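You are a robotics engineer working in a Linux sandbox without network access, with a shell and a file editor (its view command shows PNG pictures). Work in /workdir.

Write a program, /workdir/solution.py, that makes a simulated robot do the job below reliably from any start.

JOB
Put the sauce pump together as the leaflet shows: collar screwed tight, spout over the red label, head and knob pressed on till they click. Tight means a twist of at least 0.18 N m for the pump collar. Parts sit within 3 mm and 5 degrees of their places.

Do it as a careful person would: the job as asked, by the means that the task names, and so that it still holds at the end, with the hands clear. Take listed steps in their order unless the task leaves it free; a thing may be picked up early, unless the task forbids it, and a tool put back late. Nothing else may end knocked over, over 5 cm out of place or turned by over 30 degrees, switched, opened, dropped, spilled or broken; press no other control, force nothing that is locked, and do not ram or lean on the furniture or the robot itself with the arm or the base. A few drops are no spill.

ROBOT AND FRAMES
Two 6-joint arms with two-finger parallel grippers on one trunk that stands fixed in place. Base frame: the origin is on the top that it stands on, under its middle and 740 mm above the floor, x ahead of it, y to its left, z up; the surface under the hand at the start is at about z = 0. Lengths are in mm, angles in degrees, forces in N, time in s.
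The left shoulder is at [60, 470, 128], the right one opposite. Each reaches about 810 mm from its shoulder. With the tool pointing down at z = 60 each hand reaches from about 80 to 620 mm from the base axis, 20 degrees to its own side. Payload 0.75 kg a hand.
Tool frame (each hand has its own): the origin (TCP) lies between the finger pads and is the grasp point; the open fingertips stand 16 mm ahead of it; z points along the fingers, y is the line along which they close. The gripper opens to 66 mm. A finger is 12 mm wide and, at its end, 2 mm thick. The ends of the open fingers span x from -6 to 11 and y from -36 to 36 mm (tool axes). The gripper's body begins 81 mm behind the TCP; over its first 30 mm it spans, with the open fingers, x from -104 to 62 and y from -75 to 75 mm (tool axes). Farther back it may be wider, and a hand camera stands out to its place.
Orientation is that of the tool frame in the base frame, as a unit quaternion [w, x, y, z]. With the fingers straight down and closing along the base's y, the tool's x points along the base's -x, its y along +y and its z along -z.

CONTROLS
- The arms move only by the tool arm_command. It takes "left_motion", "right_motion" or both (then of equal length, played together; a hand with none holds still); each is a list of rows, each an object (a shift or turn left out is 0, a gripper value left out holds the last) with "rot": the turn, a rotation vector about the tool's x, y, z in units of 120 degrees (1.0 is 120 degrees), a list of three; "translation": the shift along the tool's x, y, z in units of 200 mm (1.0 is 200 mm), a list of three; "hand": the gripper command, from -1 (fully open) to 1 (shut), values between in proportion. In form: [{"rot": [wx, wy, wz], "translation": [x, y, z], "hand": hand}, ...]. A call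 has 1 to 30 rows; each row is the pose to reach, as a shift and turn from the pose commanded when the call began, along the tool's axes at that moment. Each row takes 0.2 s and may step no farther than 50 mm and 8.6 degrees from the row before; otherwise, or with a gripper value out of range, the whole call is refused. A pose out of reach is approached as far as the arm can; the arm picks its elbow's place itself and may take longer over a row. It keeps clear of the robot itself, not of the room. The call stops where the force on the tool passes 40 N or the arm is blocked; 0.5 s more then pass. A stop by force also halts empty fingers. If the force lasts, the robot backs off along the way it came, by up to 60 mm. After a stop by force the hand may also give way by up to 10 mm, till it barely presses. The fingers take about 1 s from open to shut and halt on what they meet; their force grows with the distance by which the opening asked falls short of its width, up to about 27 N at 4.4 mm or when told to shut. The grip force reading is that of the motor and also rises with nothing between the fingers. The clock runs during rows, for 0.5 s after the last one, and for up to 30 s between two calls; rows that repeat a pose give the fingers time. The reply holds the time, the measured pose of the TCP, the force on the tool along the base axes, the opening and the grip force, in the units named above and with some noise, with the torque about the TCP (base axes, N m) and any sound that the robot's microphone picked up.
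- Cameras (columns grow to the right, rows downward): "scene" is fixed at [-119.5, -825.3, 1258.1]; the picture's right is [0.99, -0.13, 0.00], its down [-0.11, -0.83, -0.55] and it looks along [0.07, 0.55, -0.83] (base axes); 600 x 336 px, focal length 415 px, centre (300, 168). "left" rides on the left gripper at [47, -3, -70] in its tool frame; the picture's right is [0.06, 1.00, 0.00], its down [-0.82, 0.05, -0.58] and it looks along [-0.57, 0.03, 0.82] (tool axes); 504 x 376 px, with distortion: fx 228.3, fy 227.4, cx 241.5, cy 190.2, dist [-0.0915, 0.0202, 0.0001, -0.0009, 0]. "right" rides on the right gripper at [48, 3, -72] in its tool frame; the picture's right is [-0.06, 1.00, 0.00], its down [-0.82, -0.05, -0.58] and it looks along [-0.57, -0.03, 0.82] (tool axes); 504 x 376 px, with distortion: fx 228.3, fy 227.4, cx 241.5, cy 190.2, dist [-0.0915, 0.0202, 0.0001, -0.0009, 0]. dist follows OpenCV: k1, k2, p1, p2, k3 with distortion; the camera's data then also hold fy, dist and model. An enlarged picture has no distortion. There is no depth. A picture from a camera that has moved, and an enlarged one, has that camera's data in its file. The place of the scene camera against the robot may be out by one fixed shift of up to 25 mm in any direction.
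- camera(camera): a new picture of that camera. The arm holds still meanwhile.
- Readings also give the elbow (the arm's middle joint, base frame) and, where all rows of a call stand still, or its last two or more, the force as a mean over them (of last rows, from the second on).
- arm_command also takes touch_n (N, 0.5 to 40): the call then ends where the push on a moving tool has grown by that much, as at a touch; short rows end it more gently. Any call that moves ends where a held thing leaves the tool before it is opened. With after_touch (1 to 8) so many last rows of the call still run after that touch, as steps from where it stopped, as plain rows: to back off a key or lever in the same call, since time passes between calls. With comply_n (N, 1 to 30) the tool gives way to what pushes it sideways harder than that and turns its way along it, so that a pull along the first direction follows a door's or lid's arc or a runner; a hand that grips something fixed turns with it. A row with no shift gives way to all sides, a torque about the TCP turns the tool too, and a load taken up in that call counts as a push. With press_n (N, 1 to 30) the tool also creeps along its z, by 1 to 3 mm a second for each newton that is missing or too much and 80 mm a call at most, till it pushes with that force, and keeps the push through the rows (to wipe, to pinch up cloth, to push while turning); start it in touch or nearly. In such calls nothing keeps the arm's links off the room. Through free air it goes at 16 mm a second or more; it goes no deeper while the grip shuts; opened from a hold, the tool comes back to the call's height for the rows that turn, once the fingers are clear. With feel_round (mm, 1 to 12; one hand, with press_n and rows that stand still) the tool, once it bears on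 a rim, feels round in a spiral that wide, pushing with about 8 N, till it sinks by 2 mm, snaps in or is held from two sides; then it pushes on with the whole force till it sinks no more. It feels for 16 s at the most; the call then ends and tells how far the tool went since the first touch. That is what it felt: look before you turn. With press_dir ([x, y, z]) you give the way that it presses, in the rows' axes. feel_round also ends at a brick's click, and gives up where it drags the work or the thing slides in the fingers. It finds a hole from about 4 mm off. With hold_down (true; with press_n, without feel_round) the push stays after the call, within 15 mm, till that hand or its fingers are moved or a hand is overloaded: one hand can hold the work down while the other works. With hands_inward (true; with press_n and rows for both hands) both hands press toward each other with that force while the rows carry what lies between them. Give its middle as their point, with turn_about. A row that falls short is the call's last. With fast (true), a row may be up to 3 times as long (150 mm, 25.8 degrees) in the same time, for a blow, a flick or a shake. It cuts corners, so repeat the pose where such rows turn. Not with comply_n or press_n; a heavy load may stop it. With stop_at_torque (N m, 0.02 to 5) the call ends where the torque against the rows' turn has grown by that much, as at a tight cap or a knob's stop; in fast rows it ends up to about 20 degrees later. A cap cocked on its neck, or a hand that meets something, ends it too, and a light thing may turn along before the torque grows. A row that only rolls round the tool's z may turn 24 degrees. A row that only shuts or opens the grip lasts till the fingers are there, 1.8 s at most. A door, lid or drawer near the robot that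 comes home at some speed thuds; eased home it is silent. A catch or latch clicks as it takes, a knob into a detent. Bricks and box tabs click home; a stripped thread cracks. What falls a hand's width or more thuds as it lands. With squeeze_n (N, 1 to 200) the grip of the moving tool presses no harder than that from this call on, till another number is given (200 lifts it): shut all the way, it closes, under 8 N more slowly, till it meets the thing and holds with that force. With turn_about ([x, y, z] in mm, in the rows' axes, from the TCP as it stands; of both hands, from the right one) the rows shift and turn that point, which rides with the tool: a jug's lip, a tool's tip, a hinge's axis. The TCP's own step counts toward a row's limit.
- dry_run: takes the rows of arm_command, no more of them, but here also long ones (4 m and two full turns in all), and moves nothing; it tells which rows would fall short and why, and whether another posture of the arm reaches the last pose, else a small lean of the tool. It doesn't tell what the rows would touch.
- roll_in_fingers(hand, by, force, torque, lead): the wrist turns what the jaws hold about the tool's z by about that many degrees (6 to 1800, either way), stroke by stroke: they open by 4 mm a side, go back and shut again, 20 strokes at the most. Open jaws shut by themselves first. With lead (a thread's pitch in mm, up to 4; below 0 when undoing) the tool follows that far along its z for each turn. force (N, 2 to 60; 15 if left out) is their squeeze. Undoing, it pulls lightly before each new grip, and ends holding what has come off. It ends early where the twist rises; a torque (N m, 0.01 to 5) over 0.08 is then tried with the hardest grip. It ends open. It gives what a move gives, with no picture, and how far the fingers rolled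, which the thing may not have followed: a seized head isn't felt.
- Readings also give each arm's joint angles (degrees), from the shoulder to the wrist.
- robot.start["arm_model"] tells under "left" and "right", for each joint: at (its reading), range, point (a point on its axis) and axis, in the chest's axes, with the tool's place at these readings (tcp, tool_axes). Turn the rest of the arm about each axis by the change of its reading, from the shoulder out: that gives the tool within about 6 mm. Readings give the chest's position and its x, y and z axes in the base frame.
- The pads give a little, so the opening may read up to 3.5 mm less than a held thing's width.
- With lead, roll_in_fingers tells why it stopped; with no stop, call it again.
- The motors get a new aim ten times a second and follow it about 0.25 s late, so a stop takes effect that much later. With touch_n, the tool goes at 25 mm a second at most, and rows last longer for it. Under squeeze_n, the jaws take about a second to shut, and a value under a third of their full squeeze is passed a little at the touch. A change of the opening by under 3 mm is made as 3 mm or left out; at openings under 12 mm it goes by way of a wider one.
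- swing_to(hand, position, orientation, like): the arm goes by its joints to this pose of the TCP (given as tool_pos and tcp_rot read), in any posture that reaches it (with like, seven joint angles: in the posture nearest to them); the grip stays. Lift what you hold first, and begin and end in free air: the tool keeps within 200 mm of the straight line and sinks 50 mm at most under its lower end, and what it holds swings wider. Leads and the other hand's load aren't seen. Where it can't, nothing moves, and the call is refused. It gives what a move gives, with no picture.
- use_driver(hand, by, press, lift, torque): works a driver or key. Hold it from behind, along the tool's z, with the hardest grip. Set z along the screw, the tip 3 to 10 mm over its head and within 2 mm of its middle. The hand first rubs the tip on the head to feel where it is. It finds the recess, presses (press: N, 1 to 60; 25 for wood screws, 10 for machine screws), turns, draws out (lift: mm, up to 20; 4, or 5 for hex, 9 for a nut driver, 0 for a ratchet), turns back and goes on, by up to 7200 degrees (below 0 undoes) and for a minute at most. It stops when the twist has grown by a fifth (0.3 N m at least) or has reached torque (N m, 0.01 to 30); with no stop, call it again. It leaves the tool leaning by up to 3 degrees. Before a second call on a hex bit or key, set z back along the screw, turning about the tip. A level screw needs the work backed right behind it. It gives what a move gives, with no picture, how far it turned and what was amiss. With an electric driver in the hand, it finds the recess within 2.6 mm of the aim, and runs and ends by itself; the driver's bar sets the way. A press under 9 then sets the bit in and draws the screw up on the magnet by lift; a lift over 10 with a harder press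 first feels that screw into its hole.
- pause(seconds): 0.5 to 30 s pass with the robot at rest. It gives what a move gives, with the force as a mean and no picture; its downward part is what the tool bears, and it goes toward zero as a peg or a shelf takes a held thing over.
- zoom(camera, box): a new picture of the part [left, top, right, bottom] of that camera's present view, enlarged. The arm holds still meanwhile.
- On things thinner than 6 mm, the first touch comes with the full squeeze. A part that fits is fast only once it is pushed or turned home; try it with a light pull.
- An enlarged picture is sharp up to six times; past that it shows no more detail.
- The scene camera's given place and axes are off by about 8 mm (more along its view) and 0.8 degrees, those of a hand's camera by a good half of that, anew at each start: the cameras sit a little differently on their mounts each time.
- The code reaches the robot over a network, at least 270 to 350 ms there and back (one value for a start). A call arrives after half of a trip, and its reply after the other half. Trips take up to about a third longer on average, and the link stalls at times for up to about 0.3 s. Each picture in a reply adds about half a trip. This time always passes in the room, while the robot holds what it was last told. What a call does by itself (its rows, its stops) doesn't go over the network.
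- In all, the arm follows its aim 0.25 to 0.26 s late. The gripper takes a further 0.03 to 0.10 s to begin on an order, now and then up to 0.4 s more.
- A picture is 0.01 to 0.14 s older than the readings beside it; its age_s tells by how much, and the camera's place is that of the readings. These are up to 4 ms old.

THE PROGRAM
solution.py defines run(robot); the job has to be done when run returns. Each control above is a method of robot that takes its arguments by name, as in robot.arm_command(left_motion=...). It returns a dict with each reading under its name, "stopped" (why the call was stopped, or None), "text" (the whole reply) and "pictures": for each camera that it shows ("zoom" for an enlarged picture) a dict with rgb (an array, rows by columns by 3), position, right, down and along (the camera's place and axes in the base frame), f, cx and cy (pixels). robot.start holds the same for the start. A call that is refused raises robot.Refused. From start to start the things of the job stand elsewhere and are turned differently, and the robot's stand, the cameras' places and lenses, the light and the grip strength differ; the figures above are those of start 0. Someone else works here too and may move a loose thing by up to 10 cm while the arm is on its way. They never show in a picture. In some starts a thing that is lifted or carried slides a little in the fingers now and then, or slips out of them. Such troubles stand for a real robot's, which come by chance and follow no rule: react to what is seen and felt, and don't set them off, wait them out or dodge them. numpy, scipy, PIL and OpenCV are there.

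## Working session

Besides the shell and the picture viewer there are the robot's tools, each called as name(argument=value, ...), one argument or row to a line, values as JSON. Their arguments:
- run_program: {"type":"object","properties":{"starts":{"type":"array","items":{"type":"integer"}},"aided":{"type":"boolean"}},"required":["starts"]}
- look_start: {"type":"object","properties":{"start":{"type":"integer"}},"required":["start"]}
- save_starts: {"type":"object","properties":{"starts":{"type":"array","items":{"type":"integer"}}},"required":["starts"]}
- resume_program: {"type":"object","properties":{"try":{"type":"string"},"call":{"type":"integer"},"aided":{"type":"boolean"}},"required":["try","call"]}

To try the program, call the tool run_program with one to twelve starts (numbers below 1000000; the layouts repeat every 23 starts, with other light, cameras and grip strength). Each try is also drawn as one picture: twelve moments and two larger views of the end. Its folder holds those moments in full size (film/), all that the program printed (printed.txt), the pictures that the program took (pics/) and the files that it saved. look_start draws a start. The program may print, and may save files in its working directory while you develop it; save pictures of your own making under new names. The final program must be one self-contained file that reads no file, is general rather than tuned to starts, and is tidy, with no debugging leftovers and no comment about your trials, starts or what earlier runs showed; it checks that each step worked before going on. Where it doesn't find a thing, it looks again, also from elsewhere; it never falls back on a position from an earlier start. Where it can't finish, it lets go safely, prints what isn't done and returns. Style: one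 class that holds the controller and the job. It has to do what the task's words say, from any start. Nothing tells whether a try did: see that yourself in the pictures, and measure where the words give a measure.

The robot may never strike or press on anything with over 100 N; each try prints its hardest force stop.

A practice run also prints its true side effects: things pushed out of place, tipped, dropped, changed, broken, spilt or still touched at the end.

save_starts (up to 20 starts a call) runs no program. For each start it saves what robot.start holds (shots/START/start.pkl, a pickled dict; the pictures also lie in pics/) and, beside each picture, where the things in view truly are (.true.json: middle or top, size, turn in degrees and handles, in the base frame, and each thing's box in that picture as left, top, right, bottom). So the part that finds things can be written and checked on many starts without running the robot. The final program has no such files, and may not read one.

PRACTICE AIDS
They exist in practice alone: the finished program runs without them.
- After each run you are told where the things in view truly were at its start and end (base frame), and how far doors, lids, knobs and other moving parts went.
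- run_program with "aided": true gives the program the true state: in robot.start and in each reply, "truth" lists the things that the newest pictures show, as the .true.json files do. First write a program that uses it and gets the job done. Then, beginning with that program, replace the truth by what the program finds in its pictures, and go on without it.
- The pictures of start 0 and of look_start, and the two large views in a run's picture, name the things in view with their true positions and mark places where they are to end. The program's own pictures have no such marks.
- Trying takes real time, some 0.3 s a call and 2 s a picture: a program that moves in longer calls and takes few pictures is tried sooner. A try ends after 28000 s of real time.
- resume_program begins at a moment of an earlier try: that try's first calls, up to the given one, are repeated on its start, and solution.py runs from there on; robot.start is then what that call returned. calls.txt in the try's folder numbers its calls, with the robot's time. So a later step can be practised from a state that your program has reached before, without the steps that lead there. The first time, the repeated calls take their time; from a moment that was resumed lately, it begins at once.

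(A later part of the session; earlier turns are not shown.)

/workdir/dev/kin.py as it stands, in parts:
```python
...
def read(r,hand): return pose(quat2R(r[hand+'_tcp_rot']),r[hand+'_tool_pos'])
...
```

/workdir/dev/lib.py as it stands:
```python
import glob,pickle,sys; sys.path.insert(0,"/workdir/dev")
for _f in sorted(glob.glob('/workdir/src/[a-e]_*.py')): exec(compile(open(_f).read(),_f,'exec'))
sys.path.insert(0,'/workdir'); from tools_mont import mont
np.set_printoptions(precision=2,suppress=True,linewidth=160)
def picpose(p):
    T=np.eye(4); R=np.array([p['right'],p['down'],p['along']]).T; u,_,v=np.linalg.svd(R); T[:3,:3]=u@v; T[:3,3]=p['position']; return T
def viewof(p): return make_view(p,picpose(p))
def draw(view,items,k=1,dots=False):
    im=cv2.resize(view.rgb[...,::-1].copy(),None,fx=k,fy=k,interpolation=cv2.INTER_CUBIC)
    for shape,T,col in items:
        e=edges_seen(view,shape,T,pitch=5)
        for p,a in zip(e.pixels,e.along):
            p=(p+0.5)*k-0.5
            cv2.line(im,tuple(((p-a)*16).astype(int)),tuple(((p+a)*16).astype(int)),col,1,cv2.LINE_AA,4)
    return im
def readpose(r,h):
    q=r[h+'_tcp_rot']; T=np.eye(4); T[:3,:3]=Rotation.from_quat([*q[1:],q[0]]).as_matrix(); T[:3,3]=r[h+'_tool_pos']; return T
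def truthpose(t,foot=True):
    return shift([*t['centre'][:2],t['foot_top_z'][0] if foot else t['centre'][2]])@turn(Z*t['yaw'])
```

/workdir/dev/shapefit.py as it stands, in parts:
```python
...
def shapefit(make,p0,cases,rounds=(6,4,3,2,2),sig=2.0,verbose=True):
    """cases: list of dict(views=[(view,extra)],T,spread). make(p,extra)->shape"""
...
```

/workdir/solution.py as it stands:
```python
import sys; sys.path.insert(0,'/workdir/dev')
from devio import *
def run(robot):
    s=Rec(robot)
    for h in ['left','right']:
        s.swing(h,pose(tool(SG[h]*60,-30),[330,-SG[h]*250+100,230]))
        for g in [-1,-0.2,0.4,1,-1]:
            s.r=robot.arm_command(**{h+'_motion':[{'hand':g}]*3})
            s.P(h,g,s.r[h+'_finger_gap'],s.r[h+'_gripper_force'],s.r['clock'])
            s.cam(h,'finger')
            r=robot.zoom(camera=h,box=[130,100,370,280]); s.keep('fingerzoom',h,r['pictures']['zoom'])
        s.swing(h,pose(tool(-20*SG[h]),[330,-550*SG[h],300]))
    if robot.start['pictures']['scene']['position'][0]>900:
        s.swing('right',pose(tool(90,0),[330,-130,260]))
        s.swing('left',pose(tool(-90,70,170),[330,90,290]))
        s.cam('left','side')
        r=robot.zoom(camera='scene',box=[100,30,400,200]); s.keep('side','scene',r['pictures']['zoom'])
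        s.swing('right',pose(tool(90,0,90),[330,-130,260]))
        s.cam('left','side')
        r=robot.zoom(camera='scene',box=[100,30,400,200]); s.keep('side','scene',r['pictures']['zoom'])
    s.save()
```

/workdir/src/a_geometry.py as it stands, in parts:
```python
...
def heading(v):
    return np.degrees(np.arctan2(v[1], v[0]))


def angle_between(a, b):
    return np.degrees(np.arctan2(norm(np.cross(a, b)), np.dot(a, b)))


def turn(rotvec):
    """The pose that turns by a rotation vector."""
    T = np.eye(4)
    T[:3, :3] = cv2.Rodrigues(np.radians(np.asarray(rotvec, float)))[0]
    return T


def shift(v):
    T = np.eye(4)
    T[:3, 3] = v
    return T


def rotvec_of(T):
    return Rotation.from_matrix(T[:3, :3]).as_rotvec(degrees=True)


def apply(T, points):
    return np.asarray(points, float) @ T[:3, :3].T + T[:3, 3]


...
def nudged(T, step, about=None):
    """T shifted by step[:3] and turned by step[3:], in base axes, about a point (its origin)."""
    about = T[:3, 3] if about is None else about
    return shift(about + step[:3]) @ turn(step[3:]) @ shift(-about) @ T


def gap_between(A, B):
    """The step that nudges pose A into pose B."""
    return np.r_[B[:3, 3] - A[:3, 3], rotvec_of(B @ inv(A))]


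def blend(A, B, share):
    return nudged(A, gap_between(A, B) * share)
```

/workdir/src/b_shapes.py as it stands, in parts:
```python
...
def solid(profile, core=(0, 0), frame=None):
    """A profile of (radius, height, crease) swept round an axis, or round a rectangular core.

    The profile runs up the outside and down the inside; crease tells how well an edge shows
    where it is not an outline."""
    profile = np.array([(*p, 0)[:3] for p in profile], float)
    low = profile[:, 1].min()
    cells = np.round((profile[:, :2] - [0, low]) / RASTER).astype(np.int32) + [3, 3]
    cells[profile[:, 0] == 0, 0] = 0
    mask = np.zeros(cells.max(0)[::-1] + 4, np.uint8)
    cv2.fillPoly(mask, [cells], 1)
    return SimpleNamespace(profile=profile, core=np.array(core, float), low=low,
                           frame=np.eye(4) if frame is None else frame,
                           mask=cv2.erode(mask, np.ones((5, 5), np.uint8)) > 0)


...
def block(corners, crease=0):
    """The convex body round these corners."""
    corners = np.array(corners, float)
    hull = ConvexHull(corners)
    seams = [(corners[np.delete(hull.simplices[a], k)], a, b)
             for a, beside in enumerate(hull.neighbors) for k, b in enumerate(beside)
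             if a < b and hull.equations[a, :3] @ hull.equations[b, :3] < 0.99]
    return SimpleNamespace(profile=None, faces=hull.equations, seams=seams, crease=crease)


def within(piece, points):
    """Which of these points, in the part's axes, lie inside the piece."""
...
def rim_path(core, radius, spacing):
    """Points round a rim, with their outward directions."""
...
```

View /workdir/tmp/m1.png

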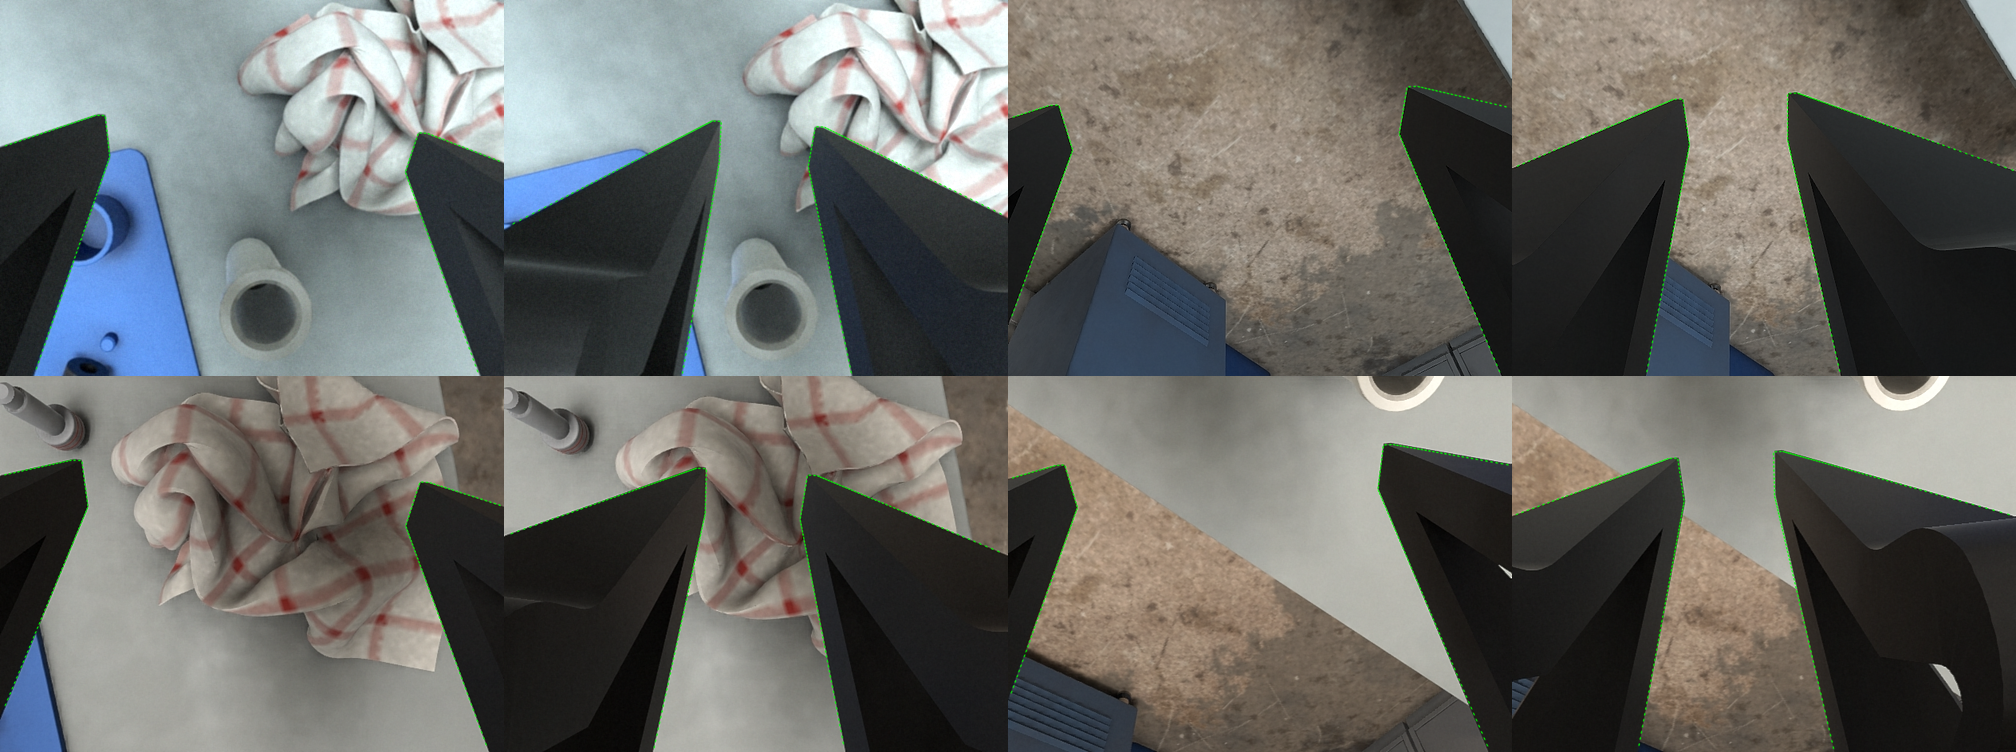

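```bash
cd /workdir
cat > src/e_arm.py <<'E'

# ---------------------------------------------------------------- the arm

UPPER_ARM, FOREARM, WRIST = np.array([59.55, 0, 300]), 300.0, 200.0
LOWEST = np.array([-172, -100, 8, -172, 12, -172])
HIGHEST = np.array([172, 67, 170, 172, 122, 172])
FINGERS_DOWN = np.diag([-1.0, 1, -1, 1])
OPENING = 66.0
FINGERTIPS = np.array([3.0, 0, 16])
# How far each joint's aim must lead it: by friction, by friction per N m and by give per N m.
FRICTION = np.array([0.30, 0.26, 0.26, 0.10, 0.12, 0.27])
LOAD_FRICTION = np.array([0, 0.062, 0.062, 0.05, 0.05, 0])
GIVE = np.array([0, 0.2, 0.18, 0.7, 0.7, 0.7])
# The likely size of the arm's errors: joint zeros, bending per N m, its foot and its tool.
ARM_ERRORS = np.r_[2, 1, 1, 4, 3, 3, 0, 0.08, 0.1, 0.5, 0.5, 0, [1.5] * 3, [0.2] * 3, [2] * 3, [1] * 3]


def small_pose(step):
    return shift(step[:3]) @ turn(step[3:])


def link_poses(arm, q):
    """The poses of waist, upper arm, forearm, its roll, wrist and tool at joint angles q."""
    links = [(arm.shoulder, Z * arm.side), (0 * Z, Y), (UPPER_ARM, Y),
             (Z * FOREARM, Z * arm.side), (0 * Z, Y), (Z * WRIST, Z * arm.side)]
    return list(itertools.accumulate((small_pose(np.r_[offset, axis * angle])
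                                      for (offset, axis), angle in zip(links, q)), np.matmul))


def joints_for(arm, T):
    """The joint angles, elbow up, that put the tool at T. An arm too short ends up stretched."""
    wrist = apply(T, -Z * WRIST) - arm.shoulder
    upper, crank = norm(UPPER_ARM), np.degrees(np.arctan2(UPPER_ARM[0], UPPER_ARM[2]))
    bend = np.arccos(np.clip((wrist @ wrist - upper ** 2 - FOREARM ** 2) / (2 * upper * FOREARM), -1, 1))
    rise = np.arctan2(norm(wrist[:2]), wrist[2]) - np.arctan2(FOREARM * np.sin(bend),
                                                              upper + FOREARM * np.cos(bend))
    waist, rise, bend = heading(wrist), np.degrees(rise), np.degrees(bend)
    M = inv(turn(Z * waist) @ turn(Y * (rise + bend))) @ T
    roll, pitch, spin = heading(M[:2, 2]), angle_between(Z, M[:3, 2]), heading([-M[2, 0], M[2, 1]])
    return np.array([arm.side * waist, rise - crank, bend + crank, arm.side * roll, pitch, arm.side * spin])


def joint_loads(arm, q):
    """The torque of the arm's weight on each joint, in N m."""
    links = link_poses(arm, q)
    weights = [(1, 7.8, apply(links[1], UPPER_ARM / 2)), (2, 6.9, apply(links[2], Z * FOREARM / 2)),
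               (5, 6.9, apply(links[5], [-15, 0, -110]))]
    axes = [links[k][:3, 1] if k in (1, 2, 4) else links[k][:3, 2] * arm.side for k in range(6)]
    moments = [sum(weight * (middle - links[k][:3, 3]) for link, weight, middle in weights if link >= k)
               for k in range(6)]
    return np.array([m[0] * a[1] - m[1] * a[0] for m, a in zip(moments, axes)]) / 1000


def true_pose(arm, q, errors, loads=None):
    """Where the tool truly is when the joints read q."""
    loads = joint_loads(arm, q) if loads is None else loads
    tool = link_poses(arm, q + errors[:6] + errors[6:12] * loads)[-1]
    return nudged(tool, errors[12:18], arm.shoulder) @ small_pose(errors[18:])


def readings_for(arm, T):
    """What the joints read when the tool is truly at T."""
    flange = nudged(T @ inv(small_pose(arm.errors[18:])), -arm.errors[12:18], arm.shoulder)
    q = joints_for(arm, flange) - arm.errors[:6]
    return q - arm.errors[6:12] * joint_loads(arm, q)


def joint_margin(q):
    """The degrees left to the nearest end of a joint's useful range; a straight elbow counts."""
    return min((q - LOWEST).min(), (HIGHEST - q).min(), q[2] - 24)


def tool_pose(point, facing, lean=0, roll=0):
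    """The tool at a point, its fingers leaning from straight down toward the heading it faces."""
    return shift(point) @ turn(Z * facing) @ turn(-Y * lean) @ FINGERS_DOWN @ turn(Z * roll)


def finger_corners(side, gap):
    tip = itertools.product((-1.3, 8.7), (0, 1.9), [16])
    root = itertools.product((-23.5, 20.3), (6.2, 30.3), [-45])
    return np.array([(x, side * (y + gap / 2), z) for x, y, z in (*tip, *root)])


def fingers(gap):
    return [block(finger_corners(side, gap)) for side in (-1, 1)]


def hand_balls(gap):
    """Rows of middle and radius of balls, in tool axes, that together stand for the hand."""
    balls = [(52, 0, -76, 17), (-78, 0, -112, 31), (-45, 0, -120, 20)]
    balls += [(0, 0, z, 38) for z in (-130, -165, -200)]
    balls += [(x, y, -98, 17) for x in (-9, 9) for y in range(-60, 61, 20)]
    for side in (-1, 1):
        tip, root = np.split(finger_corners(side, gap), 2)
        for share in (0, 0.07, 0.15, 0.27, 0.42, 0.6, 0.8):
            ring = tip + share * (root - tip)
            balls += [(*p, 0) for p in (*ring, *(ring[:2] + ring[2:]) / 2)]
        balls += [(x, side * (gap / 2 + 16), z, 13) for x in (-12, 12) for z in (-48, -70)]
    return np.array(balls, float)


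def arm_balls(arm, q):
    links = link_poses(arm, q)
    fore = [(*apply(links[2], Z * FOREARM * share), 34) for share in np.linspace(0, 0.88, 7)]
    upper = [(*apply(links[1], UPPER_ARM * share), 34) for share in (0.5, 0.75)]
    return np.array(fore + upper)


def moved_balls(T, balls):
    return np.c_[apply(T, balls[:, :3]), balls[:, 3]]


def distance_to(piece, points):
    """How far these points, in the part's axes, are outside the piece."""
    if piece.profile is None:
        return (points @ piece.faces[:, :3].T + piece.faces[:, 3]).max(1)
    p = apply(inv(piece.frame), points)
    flat = np.c_[norm(np.maximum(np.abs(p[:, :2]) - piece.core, 0), axis=1), p[:, 2]]
    corners = piece.profile[:, :2]
    runs = np.roll(corners, -1, 0) - corners
    offsets = flat[:, None] - corners
    shares = np.clip((offsets * runs).sum(2) / np.maximum((runs ** 2).sum(1), 1e-9), 0, 1)
    return norm(offsets - shares[..., None] * runs, axis=2).min(1) * np.where(within(piece, points), -1, 1)


def balls_round(shape):
    """Points on a shape's rims and walls, as balls without size."""
    points = []
    for piece in shape:
        if piece.profile is not None:
            corners = piece.profile[:, :2]
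            for r, z in np.unique(np.round(np.vstack([corners, (corners[1:] + corners[:-1]) / 2]) / 3) * 3, axis=0):
                flat = rim_path(piece.core, r, 20)[0]
                points.append(apply(piece.frame, np.c_[flat, np.full(len(flat), z)]))
    points = np.vstack(points)
    return np.c_[points, np.zeros(len(points))]


def clearance(balls, obstacles, enough=30):
    """The least distance from the balls to the table top and to (shape, pose) obstacles."""
    least = min(enough, (balls[:, 2] - balls[:, 3]).min())
    for shape, T in obstacles:
        points = apply(inv(T), balls[:, :3])
        for piece in shape:
            near = norm(points - piece.middle, axis=1) - balls[:, 3] - piece.radius < least
            if near.any():
                least = min(least, (distance_to(piece, points[near]) - balls[near, 3]).min())
    return least

E
python3 - <<'E'
p='/workdir/src/b_shapes.py'; s=open(p).read()
s=s.replace('''    return SimpleNamespace(profile=profile, core=np.array(core, float), low=low,
                           frame=np.eye(4) if frame is None else frame,
''','''    frame = np.eye(4) if frame is None else frame
    half = (profile[:, 1].max() - low) / 2
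    return SimpleNamespace(profile=profile, core=np.array(core, float), low=low, frame=frame,
                           middle=apply(frame, Z * (low + half)),
                           radius=np.hypot(half, norm(core) + profile[:, 0].max()),
''')
s=s.replace('''    return SimpleNamespace(profile=None, faces=hull.equations, seams=seams, crease=crease)''','''    middle = corners.mean(0)
    return SimpleNamespace(profile=None, faces=hull.equations, seams=seams, crease=crease,
                           middle=middle, radius=norm(corners - middle, axis=1).max())''')
open(p,'w').write(s)
E
cat > src/m_motion.py <<'E'

# ---------------------------------------------------------------- the controller and the job

HANDS = ('left', 'right')


class Trouble(Exception):
    """A step has not worked."""


def other(hand):
    return HANDS[hand == 'left']


def camera_pose(picture):
    T = shift(picture['position'])
    axes = np.array([picture['right'], picture['down'], picture['along']]).T
    T[:3, :3] = Rotation.from_matrix(axes).as_matrix()
    return T


def read_pose(reply, hand):
    T = shift(reply[hand + '_tool_pos'])
    T[:3, :3] = Rotation.from_quat(np.roll(reply[hand + '_tcp_rot'], -1)).as_matrix()
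    return T


class PumpJob:
    def __init__(self, robot):
        self.robot = robot
        start = robot.start
        self.lenses = {name: start['pictures'][name] for name in (*HANDS, 'scene')}
        self.scene_pose = camera_pose(self.lenses['scene'])
        self.arms = {}
        for hand in HANDS:
            model = start['arm_model'][hand]
            mount = inv(read_pose(start, hand)) @ camera_pose(self.lenses[hand])
            self.arms[hand] = SimpleNamespace(
                side=np.sign(model['axis'][0][2]), errors=np.zeros(len(ARM_ERRORS)), lead=np.zeros(6),
                shoulder=np.round(np.add(model['point'][1], start['chest position'])),
                given_mount=mount, mount=mount, held=None, hold=None)
        self.places = {}
        self.take_in(start)

    # ------------------------------------------------------------ moving

    def take_in(self, reply):
        self.reply = reply
        for hand, arm in self.arms.items():
            arm.q = joints_for(arm, read_pose(reply, hand))
            arm.gap = reply[hand + '_finger_gap']
        return reply

    def tool(self, hand):
        arm = self.arms[hand]
        return true_pose(arm, arm.q, arm.errors)

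    def command(self, hand, rows, **options):
        return self.take_in(self.robot.arm_command(**{hand + '_motion': rows}, **options))

    def aims_for(self, hand, path, relax):
        """The poses to command so that the soft, rubbing joints follow this path of joint angles."""
        arm = self.arms[hand]
        lead, last = arm.lead, arm.q
        aims = [link_poses(arm, last - GIVE * joint_loads(arm, last) + lead)[-1]]
        for q in path:
            loads = joint_loads(arm, q)
            moving = np.abs(q - last) > 0.03
            lead = np.where(moving, np.sign(q - last) * (FRICTION + LOAD_FRICTION * np.abs(loads)), lead)
            last = np.where(moving, q, last)
            aims.append(link_poses(arm, q - GIVE * loads + lead)[-1])
        if relax:
            lead = np.zeros(6)
            aims += [aims[-1]] * 2 + [link_poses(arm, q - GIVE * loads)[-1]]
        return aims, lead

    @staticmethod
    def rows_between(aims):
        steps = [inv(aims[0]) @ aim for aim in aims[1:]]
        return [{'translation': (s[:3, 3] / 200).tolist(), 'rot': (rotvec_of(s) / 120).tolist()}
                for s in steps]

    def follow(self, hand, path, relax=True, **options):
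        """Moves along a path of joint angles, one a row. Tells whether nothing stopped it."""
        aims, self.arms[hand].lead = self.aims_for(hand, path, relax)
        for first in range(0, len(aims) - 1, 30):
            if self.command(hand, self.rows_between(aims[first:first + 31]), **options)['stopped']:
                return False
        return True

    def joint_path(self, hand, a, b, pace=38):
        """Joint angles from a to b, so close that each is a row's step from the last."""
        arm = self.arms[hand]
        tools = [link_poses(arm, a + (b - a) * share)[-1] for share in np.linspace(0, 1, 9)]
        steps = np.array([gap_between(*pair) for pair in zip(tools, tools[1:])])
        count = int(8 * max(norm(steps[:, :3], axis=1).max() / pace, norm(steps[:, 3:], axis=1).max() / 6.5)) + 1
        return [a + (b - a) * (k + 1) / count for k in range(count)]

    def line_path(self, hand, A, B, pace):
        step = gap_between(A, B)
        count = int(max(norm(step[:3]) / pace, norm(step[3:]) / min(pace / 2, 6.5))) + 1
        return [readings_for(self.arms[hand], blend(A, B, (k + 1) / count)) for k in range(count)]

    def glide(self, hand, T, pace=10, **options):
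        """Moves the tool straight to T, by pace mm a row."""
        return self.follow(hand, self.line_path(hand, self.tool(hand), T, pace), **options)
E
cat > dev/build.py <<'E'
import glob,sys
def source(): return ''.join(open(f).read() for f in sorted(glob.glob('/workdir/src/*.py')))
if __name__=='__main__':
    s=source()
    for f in sys.argv[1:]: s+='\n'+open(f).read()
    open('/workdir/solution.py','w').write(s); compile(s,'solution.py','exec'); print(len(s.splitlines()),'lines')
E
sed -i 's/\[a-e\]_\*.py/*.py/' dev/lib.py
cat > tmp/x1.py <<'E'
import pickle
def run(robot):
    J=PumpJob(robot); rng=np.random.default_rng(0); out=[]
    for h,base in [('left',tool_pose([250,100,230],-60,10)),('right',tool_pose([200,0,230],60,25)),('right',tool_pose([150,-250,230],60,0))]:
        a=J.arms[h]
        J.follow(h,J.joint_path(h,a.q,readings_for(a,base)))
        for k in range(14):
            size=[30,8,2,1][k%4]
            T=nudged(base if k%4==0 else T,rng.normal(size=6)*size*[1,1,1,.1,.1,.1]*.6)
            for it in range(3):
                q0=a.q.copy(); J.glide(h,T,pace=8); qd=readings_for(a,T)
                out.append(dict(h=h,q0=q0,qd=qd,q=a.q.copy(),it=it,size=size,err=gap_between(T,J.tool(h)),loads=joint_loads(a,qd),f=J.reply[h+'_ft_force']))
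        if h=='left': J.follow(h,J.joint_path(h,a.q,readings_for(a,tool_pose([330,470,300],0))))
    pickle.dump(out,open('out.pkl','wb'))
E
python3 dev/build.py tmp/x1.py; python3 - <<'E'
exec(open('/workdir/dev/lib.py').read())
d=pickle.load(open('/workdir/shots/3/start.pkl','rb'))
J=PumpJob(SimpleNamespace(start=d))
for h in HANDS:
    a=J.arms[h]; print(a.q,d[h+'_joint angles']); a.errors=np.random.normal(size=24)*ARM_ERRORS
    T=tool_pose([250,-100*a.side,200],a.side*40,20,30); print(gap_between(T,true_pose(a,readings_for(a,T),a.errors)),joint_loads(a,a.q))
E
```

```text
663 lines
[ 60.07  15.35  56.35  -0.02 109.48  59.83] [60.0, 15.4, 0.0, 56.4, 0.1, 109.5, 59.8]
[-0.   -0.01  0.01 -0.   -0.    0.  ] [-0.    5.41  2.99  0.09  0.04 -0.  ]
[ 51.83  16.08  64.25  -0.21 100.68  51.56] [51.8, 16.1, 0.0, 64.2, -0.1, 100.7, 51.5]
[-0.  0. -0.  0.  0.  0.] [ 0.    5.6   3.11  0.08  0.05 -0.  ]
```

run_program(
  starts=[5],
)

```text
start 5: the program ran to its end; ended at 232 s after 130 calls; force stops 0; side effects: none; picture: runs/010_start5/film.png
truly, at the start (base frame, mm): sauce crock middle [188.0, -9.0, 60.0], turned 61.0 degrees; crock lid middle [-173.0, -214.0, 23.0], turned 62.0 degrees; pump cylinder middle [91.0, 51.0, 64.0], turned -133.0 degrees; valve ball middle [332.0, 125.0, 16.0], turned -96.0 degrees; pump spring middle [40.0, 80.0, 31.0], turned -16.0 degrees; pump piston middle [127.0, 105.0, 10.0], turned -55.0 degrees; portion ring middle [232.0, 147.0, 15.0], turned 45.0 degrees; pump collar middle [120.0, -136.0, 13.0], turned 21.0 degrees; spout head middle [297.0, 222.0, 18.0], turned -96.0 degrees; pump knob middle [-103.0, -373.0, 14.0], turned -150.0 degrees; glass cloth middle [397.0, 453.0, 24.0], its own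 corners [[373.0, 357.0, 13.0], [314.0, 478.0, 1.0], [406.0, 472.0, 58.0], [549.0, 420.0, 2.0]], 25% lying open; blue peg board middle [276.0, 191.0, 27.0], turned 45.0 degrees
truly, at the end (base frame, mm): sauce crock middle [188.0, -9.0, 60.0], turned 61.0 degrees; crock lid middle [-173.0, -214.0, 23.0], turned 62.0 degrees; pump cylinder middle [91.0, 51.0, 64.0], turned -133.0 degrees; valve ball middle [332.0, 125.0, 16.0], turned -96.0 degrees; pump spring middle [40.0, 80.0, 31.0], turned -16.0 degrees; pump piston middle [127.0, 105.0, 10.0], turned -55.0 degrees; portion ring middle [232.0, 147.0, 15.0], turned 45.0 degrees; pump collar middle [120.0, -136.0, 13.0], turned 21.0 degrees; spout head middle [297.0, 222.0, 18.0], turned -96.0 degrees; glass cloth middle [397.0, 453.0, 24.0], its own corners [[373.0, 357.0, 13.0], [314.0, 478.0, 1.0], [406.0, 472.0, 58.0], [549.0, 420.0, 2.0]], 25% lying open; blue lid board middle [-136.0, -233.0, 8.0], turned 62.0 degrees; blue peg board middle [276.0, 191.0, 27.0], turned 45.0 degrees
```

```bash
cd /workdir; cat > tmp/a1.py <<'E'
exec(open('/workdir/dev/lib.py').read())
O=pickle.load(open(sys.argv[1]+'/out.pkl','rb'))
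for g in range(3):
    G=O[g*42:(g+1)*42]; print('group',g,G[0]['loads'])
    for it in range(3):
        E=np.array([o['err'] for o in G if o['it']==it]); print('  it',it,'rms',np.sqrt((E**2).mean(0)),'max',abs(E).max(0))
    for j in range(6):
        A=[];last=0
        for o in G:
            d=o['qd'][j]-o['q0'][j]
            if abs(d)>.03:
                if abs(d)>.3: A.append((np.sign(d)==last,np.sign(d),(o['q'][j]-o['qd'][j])*np.sign(d)))
                last=np.sign(d)
        A=np.array(A); print('   j',j,'overshoot same %.2f+-%.2f'%(A[A[:,0]==1,2].mean(),A[A[:,0]==1,2].std()) if (A[:,0]==1).any() else '','rev %.2f+-%.2f'%(A[A[:,0]==0,2].mean(),A[A[:,0]==0,2].std()))
for o in O[:24]: print(o['it'],o['qd']-o['q0'],o['q']-o['qd'],o['err'][:3],o['f'])
E
python3 tmp/a1.py runs/010_start5
```

```text
group 0 [-0.    4.8   3.31  0.02  0.21 -0.  ]
  it 0 rms [1.01 0.97 0.54 0.15 0.08 0.17] max [1.64 1.96 0.92 0.28 0.15 0.32]
  it 1 rms [0.42 0.82 0.49 0.18 0.1  0.17] max [0.76 1.71 0.9  0.39 0.16 0.37]
  it 2 rms [0.87 1.18 0.63 0.27 0.14 0.19] max [1.76 2.99 1.45 0.46 0.26 0.41]
   j 0 overshoot same -0.11+-0.06 rev -0.06+-0.17
   j 1 overshoot same 0.04+-0.12 rev -0.07+-0.12
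   j 2 overshoot same 0.00+-0.23 rev -0.00+-0.22
   j 3 overshoot same -0.04+-0.09 rev 0.07+-0.13
   j 4 overshoot same -0.00+-0.09 rev 0.15+-0.15
   j 5 overshoot same 0.16+-0.19 rev -0.05+-0.23
group 1 [ 0.    5.34  3.47  0.11  0.36 -0.  ]
  it 0 rms [1.23 1.73 2.11 0.41 0.18 0.19] max [2.12 3.25 4.57 0.73 0.36 0.3 ]
  it 1 rms [1.49 1.12 1.91 0.34 0.17 0.21] max [3.39 2.16 5.41 0.82 0.32 0.56]
  it 2 rms [1.75 0.84 1.82 0.28 0.17 0.21] max [3.41 1.7  3.92 0.58 0.44 0.55]
   j 0 overshoot same -0.01+-0.00 rev 0.20+-0.15
   j 1 overshoot same 0.15+-0.12 rev 0.01+-0.25
   j 2 overshoot same 0.05+-0.13 rev 0.33+-0.28
   j 3 overshoot same 0.04+-0.18 rev 0.18+-0.14
   j 4 overshoot same 0.05+-0.32 rev 0.15+-0.25
   j 5 overshoot same -0.01+-0.17 rev 0.16+-0.23
group 2 [ 0.    2.63  3.2  -0.01  0.1   0.  ]
  it 0 rms [0.52 0.69 0.71 0.15 0.16 0.21] max [1.16 1.38 2.13 0.31 0.33 0.4 ]
  it 1 rms [0.79 0.67 0.44 0.13 0.13 0.18] max [1.44 1.15 0.78 0.25 0.27 0.39]
  it 2 rms [0.56 0.53 0.89 0.13 0.15 0.16] max [1.06 1.02 2.4  0.26 0.4  0.4 ]
   j 0 overshoot same -0.15+-0.00 rev 0.11+-0.17
   j 1 overshoot same -0.03+-0.04 rev 0.03+-0.12
   j 2 overshoot same -0.04+-0.14 rev 0.05+-0.25
   j 3 overshoot same 0.03+-0.14 rev -0.03+-0.15
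   j 4 overshoot same -0.12+-0.17 rev -0.04+-0.19
   j 5 overshoot same 0.06+-0.29 rev 0.10+-0.30
0 [ 0.42  0.61 -3.38 -1.44  2.37  1.26] [-0.14  0.07 -0.25 -0.19  0.2   0.08] [1.64 0.58 0.87] [-1.2, 2.9, -2.9]
1 [ 0.14 -0.07  0.25  0.19 -0.2  -0.08] [-0.16 -0.17  0.19  0.31 -0.33 -0.19] [ 0.14 -0.12  0.27] [1.0, -0.1, 0.6]
2 [ 0.16  0.17 -0.19 -0.31  0.33  0.19] [ 0.36  0.07 -0.23 -0.21  0.28  0.43] [-1.76 -0.82  0.67] [-1.3, 3.1, -2.5]
0 [-1.51 -0.8   1.89  0.42 -1.92 -1.53] [-0.01  0.03  0.01  0.02 -0.04  0.03] [ 0.08 -0.17 -0.25] [-2.0, 4.0, -3.1]
1 [ 0.01 -0.03 -0.01 -0.02  0.04 -0.03] [-0.    0.04 -0.09  0.08  0.29 -0.39] [-0.52  0.43  0.05] [-1.5, 1.7, -1.6]
2 [ 0.   -0.04  0.09 -0.08 -0.29  0.39] [-0.02 -0.08  0.16 -0.05 -0.6   0.13] [ 0.88 -1.07  0.05] [3.1, -3.1, 1.7]
0 [ 0.42 -0.21  0.5  -0.04  0.12  0.24] [-0.19  0.08 -0.2   0.02  0.38  0.03] [0.97 1.09 0.35] [2.0, -2.3, 0.4]
1 [ 0.19 -0.08  0.2  -0.02 -0.38 -0.03] [-0.03  0.01 -0.07 -0.07 -0.03 -0.21] [ 0.57 -0.11  0.35] [1.8, -4.1, 1.6]
2 [ 0.03 -0.01  0.07  0.07  0.03  0.21] [ 0.02 -0.01  0.26  0.09 -0.05  0.1 ] [-0.73  0.39 -1.45] [1.8, -3.4, 1.4]
0 [-0.06 -0.04 -0.19 -0.15  0.08 -0.12] [-0.06  0.02 -0.2   0.07  0.12 -0.16] [ 0.32 -0.13  0.92] [0.2, 1.7, -3.0]
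1 [ 0.06 -0.02  0.2  -0.07 -0.12  0.16] [ 0.05  0.02  0.12 -0.09  0.03 -0.03] [-0.28  0.37 -0.88] [-0.8, 3.4, -2.5]
2 [-0.05 -0.02 -0.12  0.09 -0.03  0.03] [ 0.07  0.05 -0.25  0.06 -0.16  0.49] [ 0.02 -1.63  1.22] [-1.2, -0.8, -1.0]
0 [-1.95  0.49  3.48  1.42 -4.47 -2.62] [ 0.18 -0.05  0.04 -0.12  0.09 -0.14] [-1.06  0.01  0.08] [0.0, -0.2, 0.4]
1 [-0.18  0.05 -0.04  0.12 -0.09  0.14] [-0.1  -0.12  0.16  0.06 -0.33  0.07] [ 0.64 -0.09  0.18] [1.0, -1.9, 1.3]
2 [ 0.1   0.12 -0.16 -0.06  0.33 -0.07] [-0.01  0.16 -0.17 -0.06  0.18  0.02] [ 0.34 -0.09 -0.32] [2.5, -3.1, 1.7]
0 [ 0.75 -0.25  0.39 -0.17 -0.03  0.93] [-0.16 -0.16  0.17  0.04 -0.12 -0.32] [0.68 0.91 0.25] [1.5, -4.2, 1.6]
1 [ 0.16  0.16 -0.17 -0.04  0.12  0.32] [-0.08 -0.11  0.17  0.    0.26 -0.17] [-0.32  1.71 -0.35] [-1.7, 3.1, -1.8]
2 [ 0.08  0.11 -0.17 -0.   -0.26  0.17] [ 0.35  0.29 -0.47 -0.02  0.02  0.77] [-1.22 -2.99  0.65] [0.0, -0.4, -0.9]
0 [-0.1  -0.28  0.27 -0.28  0.26 -0.33] [-0.16 -0.1   0.28 -0.04 -0.03 -0.41] [ 0.67  1.57 -0.89] [-0.9, 1.1, -1.2]
1 [ 0.16  0.1  -0.28  0.04  0.03  0.41] [-0.03  0.2  -0.34  0.13  0.17 -0.3 ] [ 0.27 -0.93  0.41] [1.6, -2.9, 0.1]
2 [ 0.03 -0.2   0.34 -0.13 -0.17  0.3 ] [ 0.02 -0.27  0.34 -0.12 -0.32  0.31] [-0.03  0.57  0.21] [2.3, -4.8, 1.8]
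0 [-0.2   0.28 -0.38  0.22  0.39 -0.37] [ 0.18 -0.23  0.25 -0.23  0.11  0.34] [-1.24  1.2   0.15] [-1.4, 2.4, -1.6]
1 [-0.18  0.23 -0.25  0.23 -0.11 -0.34] [-0.12  0.3  -0.32  0.24  0.06 -0.43] [ 0.76 -1.2  -0.35] [-3.1, 3.7, -2.5]
2 [ 0.12 -0.3   0.32 -0.24 -0.06  0.43] [-0.12  0.26 -0.36  0.04  0.11 -0.09] [ 1.26 -0.8   0.15] [4.1, -5.1, 2.5]
```

```bash
cd /workdir; cat > tmp/x2.py <<'E'
import pickle
def run(robot):
    J=PumpJob(robot); out=[]
    h='right'; a=J.arms[h]; T=tool_pose([230,-80,230],60,10)
    J.take_in(robot.swing_to(hand=h,position=T[:3,3].tolist(),orientation=np.roll(Rotation.from_matrix(T[:3,:3]).as_quat(),1).tolist()))
    q=joints_for(a,T); w=np.array([1,1,-1,1,1,1.])
    for d in [1.5]+[.05]*24+[-.1]*24+[0]*4+[.3]*10+[-.3]*10:
        n=q+d*w
        J.command(h,J.rows_between([link_poses(a,q)[-1],link_poses(a,n)[-1]])); q=n
        out.append((d,q.copy(),a.q.copy(),J.reply[h+'_ft_force'],J.reply[h+'_joint angles']))
    pickle.dump(out,open('out.pkl','wb'))
E
python3 dev/build.py tmp/x2.py
```

```text
660 lines
```

run_program(
  starts=[5],
)

```text
start 5: the program ran to its end; ended at 77 s after 74 calls; force stops 0; side effects: none; picture: runs/011_start5/film.png
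truly, at the start (base frame, mm): sauce crock middle [188.0, -9.0, 60.0], turned 61.0 degrees; crock lid middle [-173.0, -214.0, 23.0], turned 62.0 degrees; pump cylinder middle [91.0, 51.0, 64.0], turned -133.0 degrees; valve ball middle [332.0, 125.0, 16.0], turned -96.0 degrees; pump spring middle [40.0, 80.0, 31.0], turned -16.0 degrees; pump piston middle [127.0, 105.0, 10.0], turned -55.0 degrees; portion ring middle [232.0, 147.0, 15.0], turned 45.0 degrees; pump collar middle [120.0, -136.0, 13.0], turned 21.0 degrees; spout head middle [297.0, 222.0, 18.0], turned -96.0 degrees; pump knob middle [-103.0, -373.0, 14.0], turned -150.0 degrees; glass cloth middle [397.0, 453.0, 24.0], its own corners [[373.0, 357.0, 13.0], [314.0, 478.0, 1.0], [406.0, 472.0, 58.0], [549.0, 420.0, 2.0]], 25% lying open; blue peg board middle [276.0, 191.0, 27.0], turned 45.0 degrees
truly, at the end (base frame, mm): sauce crock middle [188.0, -9.0, 60.0], turned 61.0 degrees; crock lid middle [-173.0, -214.0, 23.0], turned 62.0 degrees; pump cylinder middle [91.0, 51.0, 64.0], turned -133.0 degrees; valve ball middle [332.0, 125.0, 16.0], turned -96.0 degrees; pump spring middle [40.0, 80.0, 31.0], turned -16.0 degrees; pump piston middle [127.0, 105.0, 10.0], turned -55.0 degrees; portion ring middle [232.0, 147.0, 15.0], turned 45.0 degrees; pump collar middle [120.0, -136.0, 13.0], turned 21.0 degrees; spout head middle [297.0, 222.0, 18.0], turned -96.0 degrees; pump knob middle [-103.0, -373.0, 14.0], turned -150.0 degrees; glass cloth middle [397.0, 453.0, 24.0], its own corners [[373.0, 357.0, 13.0], [314.0, 478.0, 1.0], [406.0, 472.0, 58.0], [549.0, 420.0, 2.0]], 25% lying open; blue peg board middle [276.0, 191.0, 27.0], turned 45.0 degrees
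```

```bash
cd /workdir; python3 - <<'E'
exec(open('/workdir/dev/lib.py').read())
O=pickle.load(open(sorted(glob.glob('runs/*/out.pkl'))[-1],'rb')); w=np.array([1,1,-1,1,1,1.])
for k,(d,c,q,f,ja) in enumerate(O):
    print('%5.2f %5.2f'%(d,(c-O[0][1])[0]),' '.join('%5.2f'%v for v in (q-O[0][2])*w),'|',' '.join('%5.2f'%v for v in (c-q)*w))
E
```

```text
 1.50  0.00  0.00  0.00 -0.00  0.00  0.00  0.00 |  0.21  0.11  1.58  0.22  0.39  0.41
 0.05  0.05  0.00  0.19  0.20  0.06  0.10  0.10 |  0.25 -0.03  1.44  0.20  0.34  0.36
 0.05  0.10 -0.00  0.28  0.35  0.13  0.25  0.25 |  0.31 -0.07  1.34  0.19  0.24  0.26
 0.05  0.15  0.17  0.43  0.51  0.16  0.51  0.41 |  0.19 -0.17  1.22  0.21  0.03  0.14
 0.05  0.20  0.19  0.46  0.57  0.16  0.54  0.44 |  0.22 -0.15  1.21  0.26  0.05  0.17
 0.05  0.25  0.32  0.54  0.68  0.14  0.56  0.57 |  0.14 -0.18  1.16  0.33  0.07  0.09
 0.05  0.30  0.33  0.62  0.78  0.14  0.59  0.58 |  0.18 -0.21  1.10  0.38  0.10  0.13
 0.05  0.35  0.41  0.68  0.91  0.13  0.65  0.66 |  0.15 -0.22  1.03  0.44  0.09  0.10
 0.05  0.40  0.37  0.98  1.29  0.42  1.10  0.60 |  0.24 -0.47  0.69  0.19 -0.31  0.20
 0.05  0.45  0.38  1.02  1.30  0.42  1.07  0.61 |  0.28 -0.45  0.73  0.25 -0.23  0.24
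 0.05  0.50  0.35  1.11  1.41  0.50  1.16  0.58 |  0.36 -0.50  0.68  0.22 -0.28  0.32
 0.05  0.55  0.40  1.08  1.29  0.83  0.96  0.61 |  0.36 -0.42  0.84 -0.07 -0.02  0.35
 0.05  0.60  0.42  1.11  1.33  0.83  0.97  0.63 |  0.39 -0.40  0.85 -0.01  0.02  0.37
 0.05  0.65  0.43  1.13  1.36  0.83  0.97  0.64 |  0.43 -0.37  0.88  0.04  0.06  0.42
 0.05  0.70  0.58  1.20  1.54  0.81  1.09  0.80 |  0.33 -0.38  0.74  0.11 -0.00  0.31
 0.05  0.75  0.72  1.14  1.45  0.80  1.05  0.93 |  0.24 -0.28  0.88  0.17  0.09  0.22
 0.05  0.80  0.70  1.46  1.78  0.99  1.49  0.97 |  0.30 -0.55  0.61  0.02 -0.30  0.24
 0.05  0.85  0.71  1.54  1.91  0.99  1.54  0.98 |  0.35 -0.58  0.53  0.07 -0.30  0.28
 0.05  0.90  0.72  1.56  1.93  0.99  1.54  0.98 |  0.39 -0.55  0.55  0.12 -0.26  0.33
 0.05  0.95  0.83  1.53  1.94  0.98  1.59  1.09 |  0.33 -0.46  0.60  0.19 -0.25  0.26
 0.05  1.00  0.83  1.54  1.96  0.98  1.59  1.10 |  0.38 -0.43  0.62  0.24 -0.20  0.31
 0.05  1.05  0.96  1.56  1.97  0.97  1.58  1.22 |  0.30 -0.40  0.67  0.30 -0.14  0.23
 0.05  1.10  0.95  1.62  1.98  1.27  1.72  1.21 |  0.36 -0.41  0.71  0.04 -0.24  0.30
 0.05  1.15  0.97  1.63  2.01  1.27  1.75  1.22 |  0.39 -0.37  0.72  0.09 -0.21  0.33
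 0.05  1.20  0.99  1.80  2.19  1.25  1.92  1.25 |  0.42 -0.49  0.59  0.16 -0.33  0.36
-0.10  1.10  1.02  1.85  2.24  1.25  1.92  1.28 |  0.29 -0.63  0.44  0.07 -0.43  0.23
-0.10  1.00  1.01  1.78  2.16  1.27  1.74  1.26 |  0.20 -0.67  0.43 -0.05 -0.35  0.14
-0.10  0.90  1.01  1.82  2.22  1.27  1.76  1.26 |  0.10 -0.81  0.27 -0.15 -0.47  0.05
-0.10  0.80  0.91  1.84  2.33  1.28  1.86  1.16 |  0.10 -0.92  0.05 -0.26 -0.67  0.05
-0.10  0.70  0.84  1.87  2.32  1.07  1.55  1.11 |  0.06 -1.06 -0.04 -0.15 -0.47  0.00
-0.10  0.60  0.80  1.87  2.33  1.07  1.56  1.06 |  0.01 -1.16 -0.14 -0.25 -0.57 -0.05
-0.10  0.50  0.69  1.89  2.33  1.09  1.55  0.95 |  0.02 -1.28 -0.25 -0.37 -0.66 -0.04
-0.10  0.40  0.65  1.84  1.98  0.78  1.05  0.92 | -0.04 -1.33  0.00 -0.17 -0.27 -0.11
-0.10  0.30  0.53  1.80  1.91  0.80  1.02  0.80 | -0.02 -1.38 -0.02 -0.28 -0.33 -0.09
-0.10  0.20  0.34  1.83  1.94  0.82  1.02  0.61 |  0.07 -1.52 -0.15 -0.40 -0.43 -0.00
-0.10  0.10  0.33  1.87  1.81  0.48  0.98  0.62 | -0.02 -1.66 -0.13 -0.16 -0.49 -0.11
-0.10  0.00  0.32  1.61  1.44  0.36  0.53  0.56 | -0.11 -1.49  0.14 -0.14 -0.15 -0.15
-0.10 -0.10  0.16  1.48  1.25  0.29  0.38  0.56 | -0.05 -1.47  0.23 -0.18 -0.09 -0.25
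-0.10 -0.20 -0.04  1.45  1.19  0.32  0.35  0.35 |  0.05 -1.54  0.20 -0.30 -0.16 -0.14
-0.10 -0.30 -0.21  1.33  1.21  0.36  0.32  0.12 |  0.12 -1.52  0.07 -0.44 -0.23 -0.02
-0.10 -0.40 -0.14  1.19  1.04  0.03  0.26  0.27 | -0.05 -1.48  0.15 -0.21 -0.27 -0.26
-0.10 -0.50 -0.31  1.25  1.15 -0.05  0.37  0.11 |  0.02 -1.64 -0.06 -0.24 -0.49 -0.20
-0.10 -0.60 -0.48  1.01  0.84 -0.05 -0.10 -0.23 |  0.09 -1.50  0.14 -0.34 -0.11  0.03
-0.10 -0.70 -0.67  0.99  0.83 -0.02 -0.09 -0.42 |  0.18 -1.58  0.05 -0.46 -0.22  0.12
-0.10 -0.80 -0.84  1.01  0.86 -0.09 -0.01 -0.58 |  0.25 -1.70 -0.08 -0.49 -0.41  0.18
-0.10 -0.90 -0.83  0.84  0.60 -0.37 -0.46 -0.55 |  0.14 -1.62  0.08 -0.31 -0.05  0.06
-0.10 -1.00 -0.84  0.80  0.57 -0.37 -0.45 -0.56 |  0.05 -1.69  0.02 -0.41 -0.16 -0.03
-0.10 -1.10 -1.07  0.68  0.59 -0.41 -0.40 -0.79 |  0.18 -1.66 -0.10 -0.47 -0.31  0.10
-0.10 -1.20 -1.11  0.66  0.57 -0.50 -0.33 -0.82 |  0.12 -1.75 -0.19 -0.48 -0.48  0.02
 0.00 -1.20 -1.04  0.66  0.58 -0.67 -0.34 -0.74 |  0.05 -1.74 -0.20 -0.31 -0.47 -0.05
 0.00 -1.20 -1.07  0.63  0.56 -0.67 -0.33 -0.76 |  0.08 -1.71 -0.18 -0.32 -0.48 -0.03
 0.00 -1.20 -1.07  0.61  0.56 -0.66 -0.32 -0.77 |  0.08 -1.70 -0.17 -0.32 -0.49 -0.02
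 0.00 -1.20 -1.08  0.59  0.53 -0.66 -0.33 -0.77 |  0.09 -1.68 -0.15 -0.32 -0.49 -0.02
 0.30 -0.90 -1.10  0.58  0.54 -0.66 -0.31 -0.79 |  0.41 -1.37  0.15 -0.02 -0.20  0.30
 0.30 -0.60 -0.87  0.59  0.56 -0.32 -0.00 -0.60 |  0.48 -1.08  0.43 -0.06 -0.21  0.40
 0.30 -0.30 -0.45  0.55  0.50 -0.28 -0.09 -0.18 |  0.36 -0.74  0.78  0.20  0.18  0.28
 0.30  0.00 -0.24  0.56  0.86  0.16  0.48  0.00 |  0.45 -0.45  0.72  0.06 -0.09  0.40
 0.30  0.30  0.27  0.80  1.24  0.15  0.86  0.52 |  0.24 -0.39  0.65  0.37 -0.18  0.19
 0.30  0.60  0.39  1.02  1.32  0.76  0.96  0.60 |  0.42 -0.31  0.86  0.06  0.03  0.40
 0.30  0.90  0.75  1.46  1.79  0.99  1.51  1.01 |  0.36 -0.45  0.69  0.13 -0.22  0.29
 0.30  1.20  0.88  1.57  1.94  1.38  1.49  1.22 |  0.53 -0.26  0.85  0.03  0.10  0.39
 0.30  1.50  1.28  1.90  2.12  1.54  1.76  1.62 |  0.43 -0.29  0.97  0.17  0.12  0.29
 0.30  1.80  1.64  2.18  2.46  1.73  2.08  1.88 |  0.37 -0.27  0.93  0.28  0.11  0.33
-0.30  1.50  1.67  2.21  2.52  1.73  2.11  1.90 |  0.04 -0.60  0.57 -0.01 -0.22  0.01
-0.30  1.20  1.44  2.22  2.57  1.46  1.81  1.69 | -0.03 -0.91  0.21 -0.04 -0.22 -0.08
-0.30  0.90  1.18  2.25  2.24  1.16  1.41  1.43 | -0.07 -1.24  0.25 -0.05 -0.13 -0.12
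-0.30  0.60  0.72  2.20  2.13  1.21  1.37  0.97 |  0.09 -1.49  0.05 -0.39 -0.38  0.04
-0.30  0.30  0.29  2.03  1.71  1.04  0.86  0.64 |  0.22 -1.62  0.17 -0.52 -0.17  0.07
-0.30  0.00  0.22  1.54  1.30  0.36  0.46  0.61 | -0.01 -1.43  0.29 -0.14 -0.07 -0.20
-0.30 -0.30 -0.17  1.44  1.15  0.24  0.39  0.23 |  0.08 -1.63  0.14 -0.33 -0.30 -0.12
-0.30 -0.60 -0.39  1.01  0.71 -0.15 -0.16 -0.13 |  0.00 -1.50  0.27 -0.23 -0.05 -0.07
-0.30 -0.90 -0.82  0.93  0.58 -0.26 -0.23 -0.45 |  0.13 -1.71  0.11 -0.42 -0.28 -0.04
-0.30 -1.20 -0.92  0.47  0.22 -0.67 -0.68 -0.51 | -0.07 -1.56  0.16 -0.31 -0.13 -0.28
```

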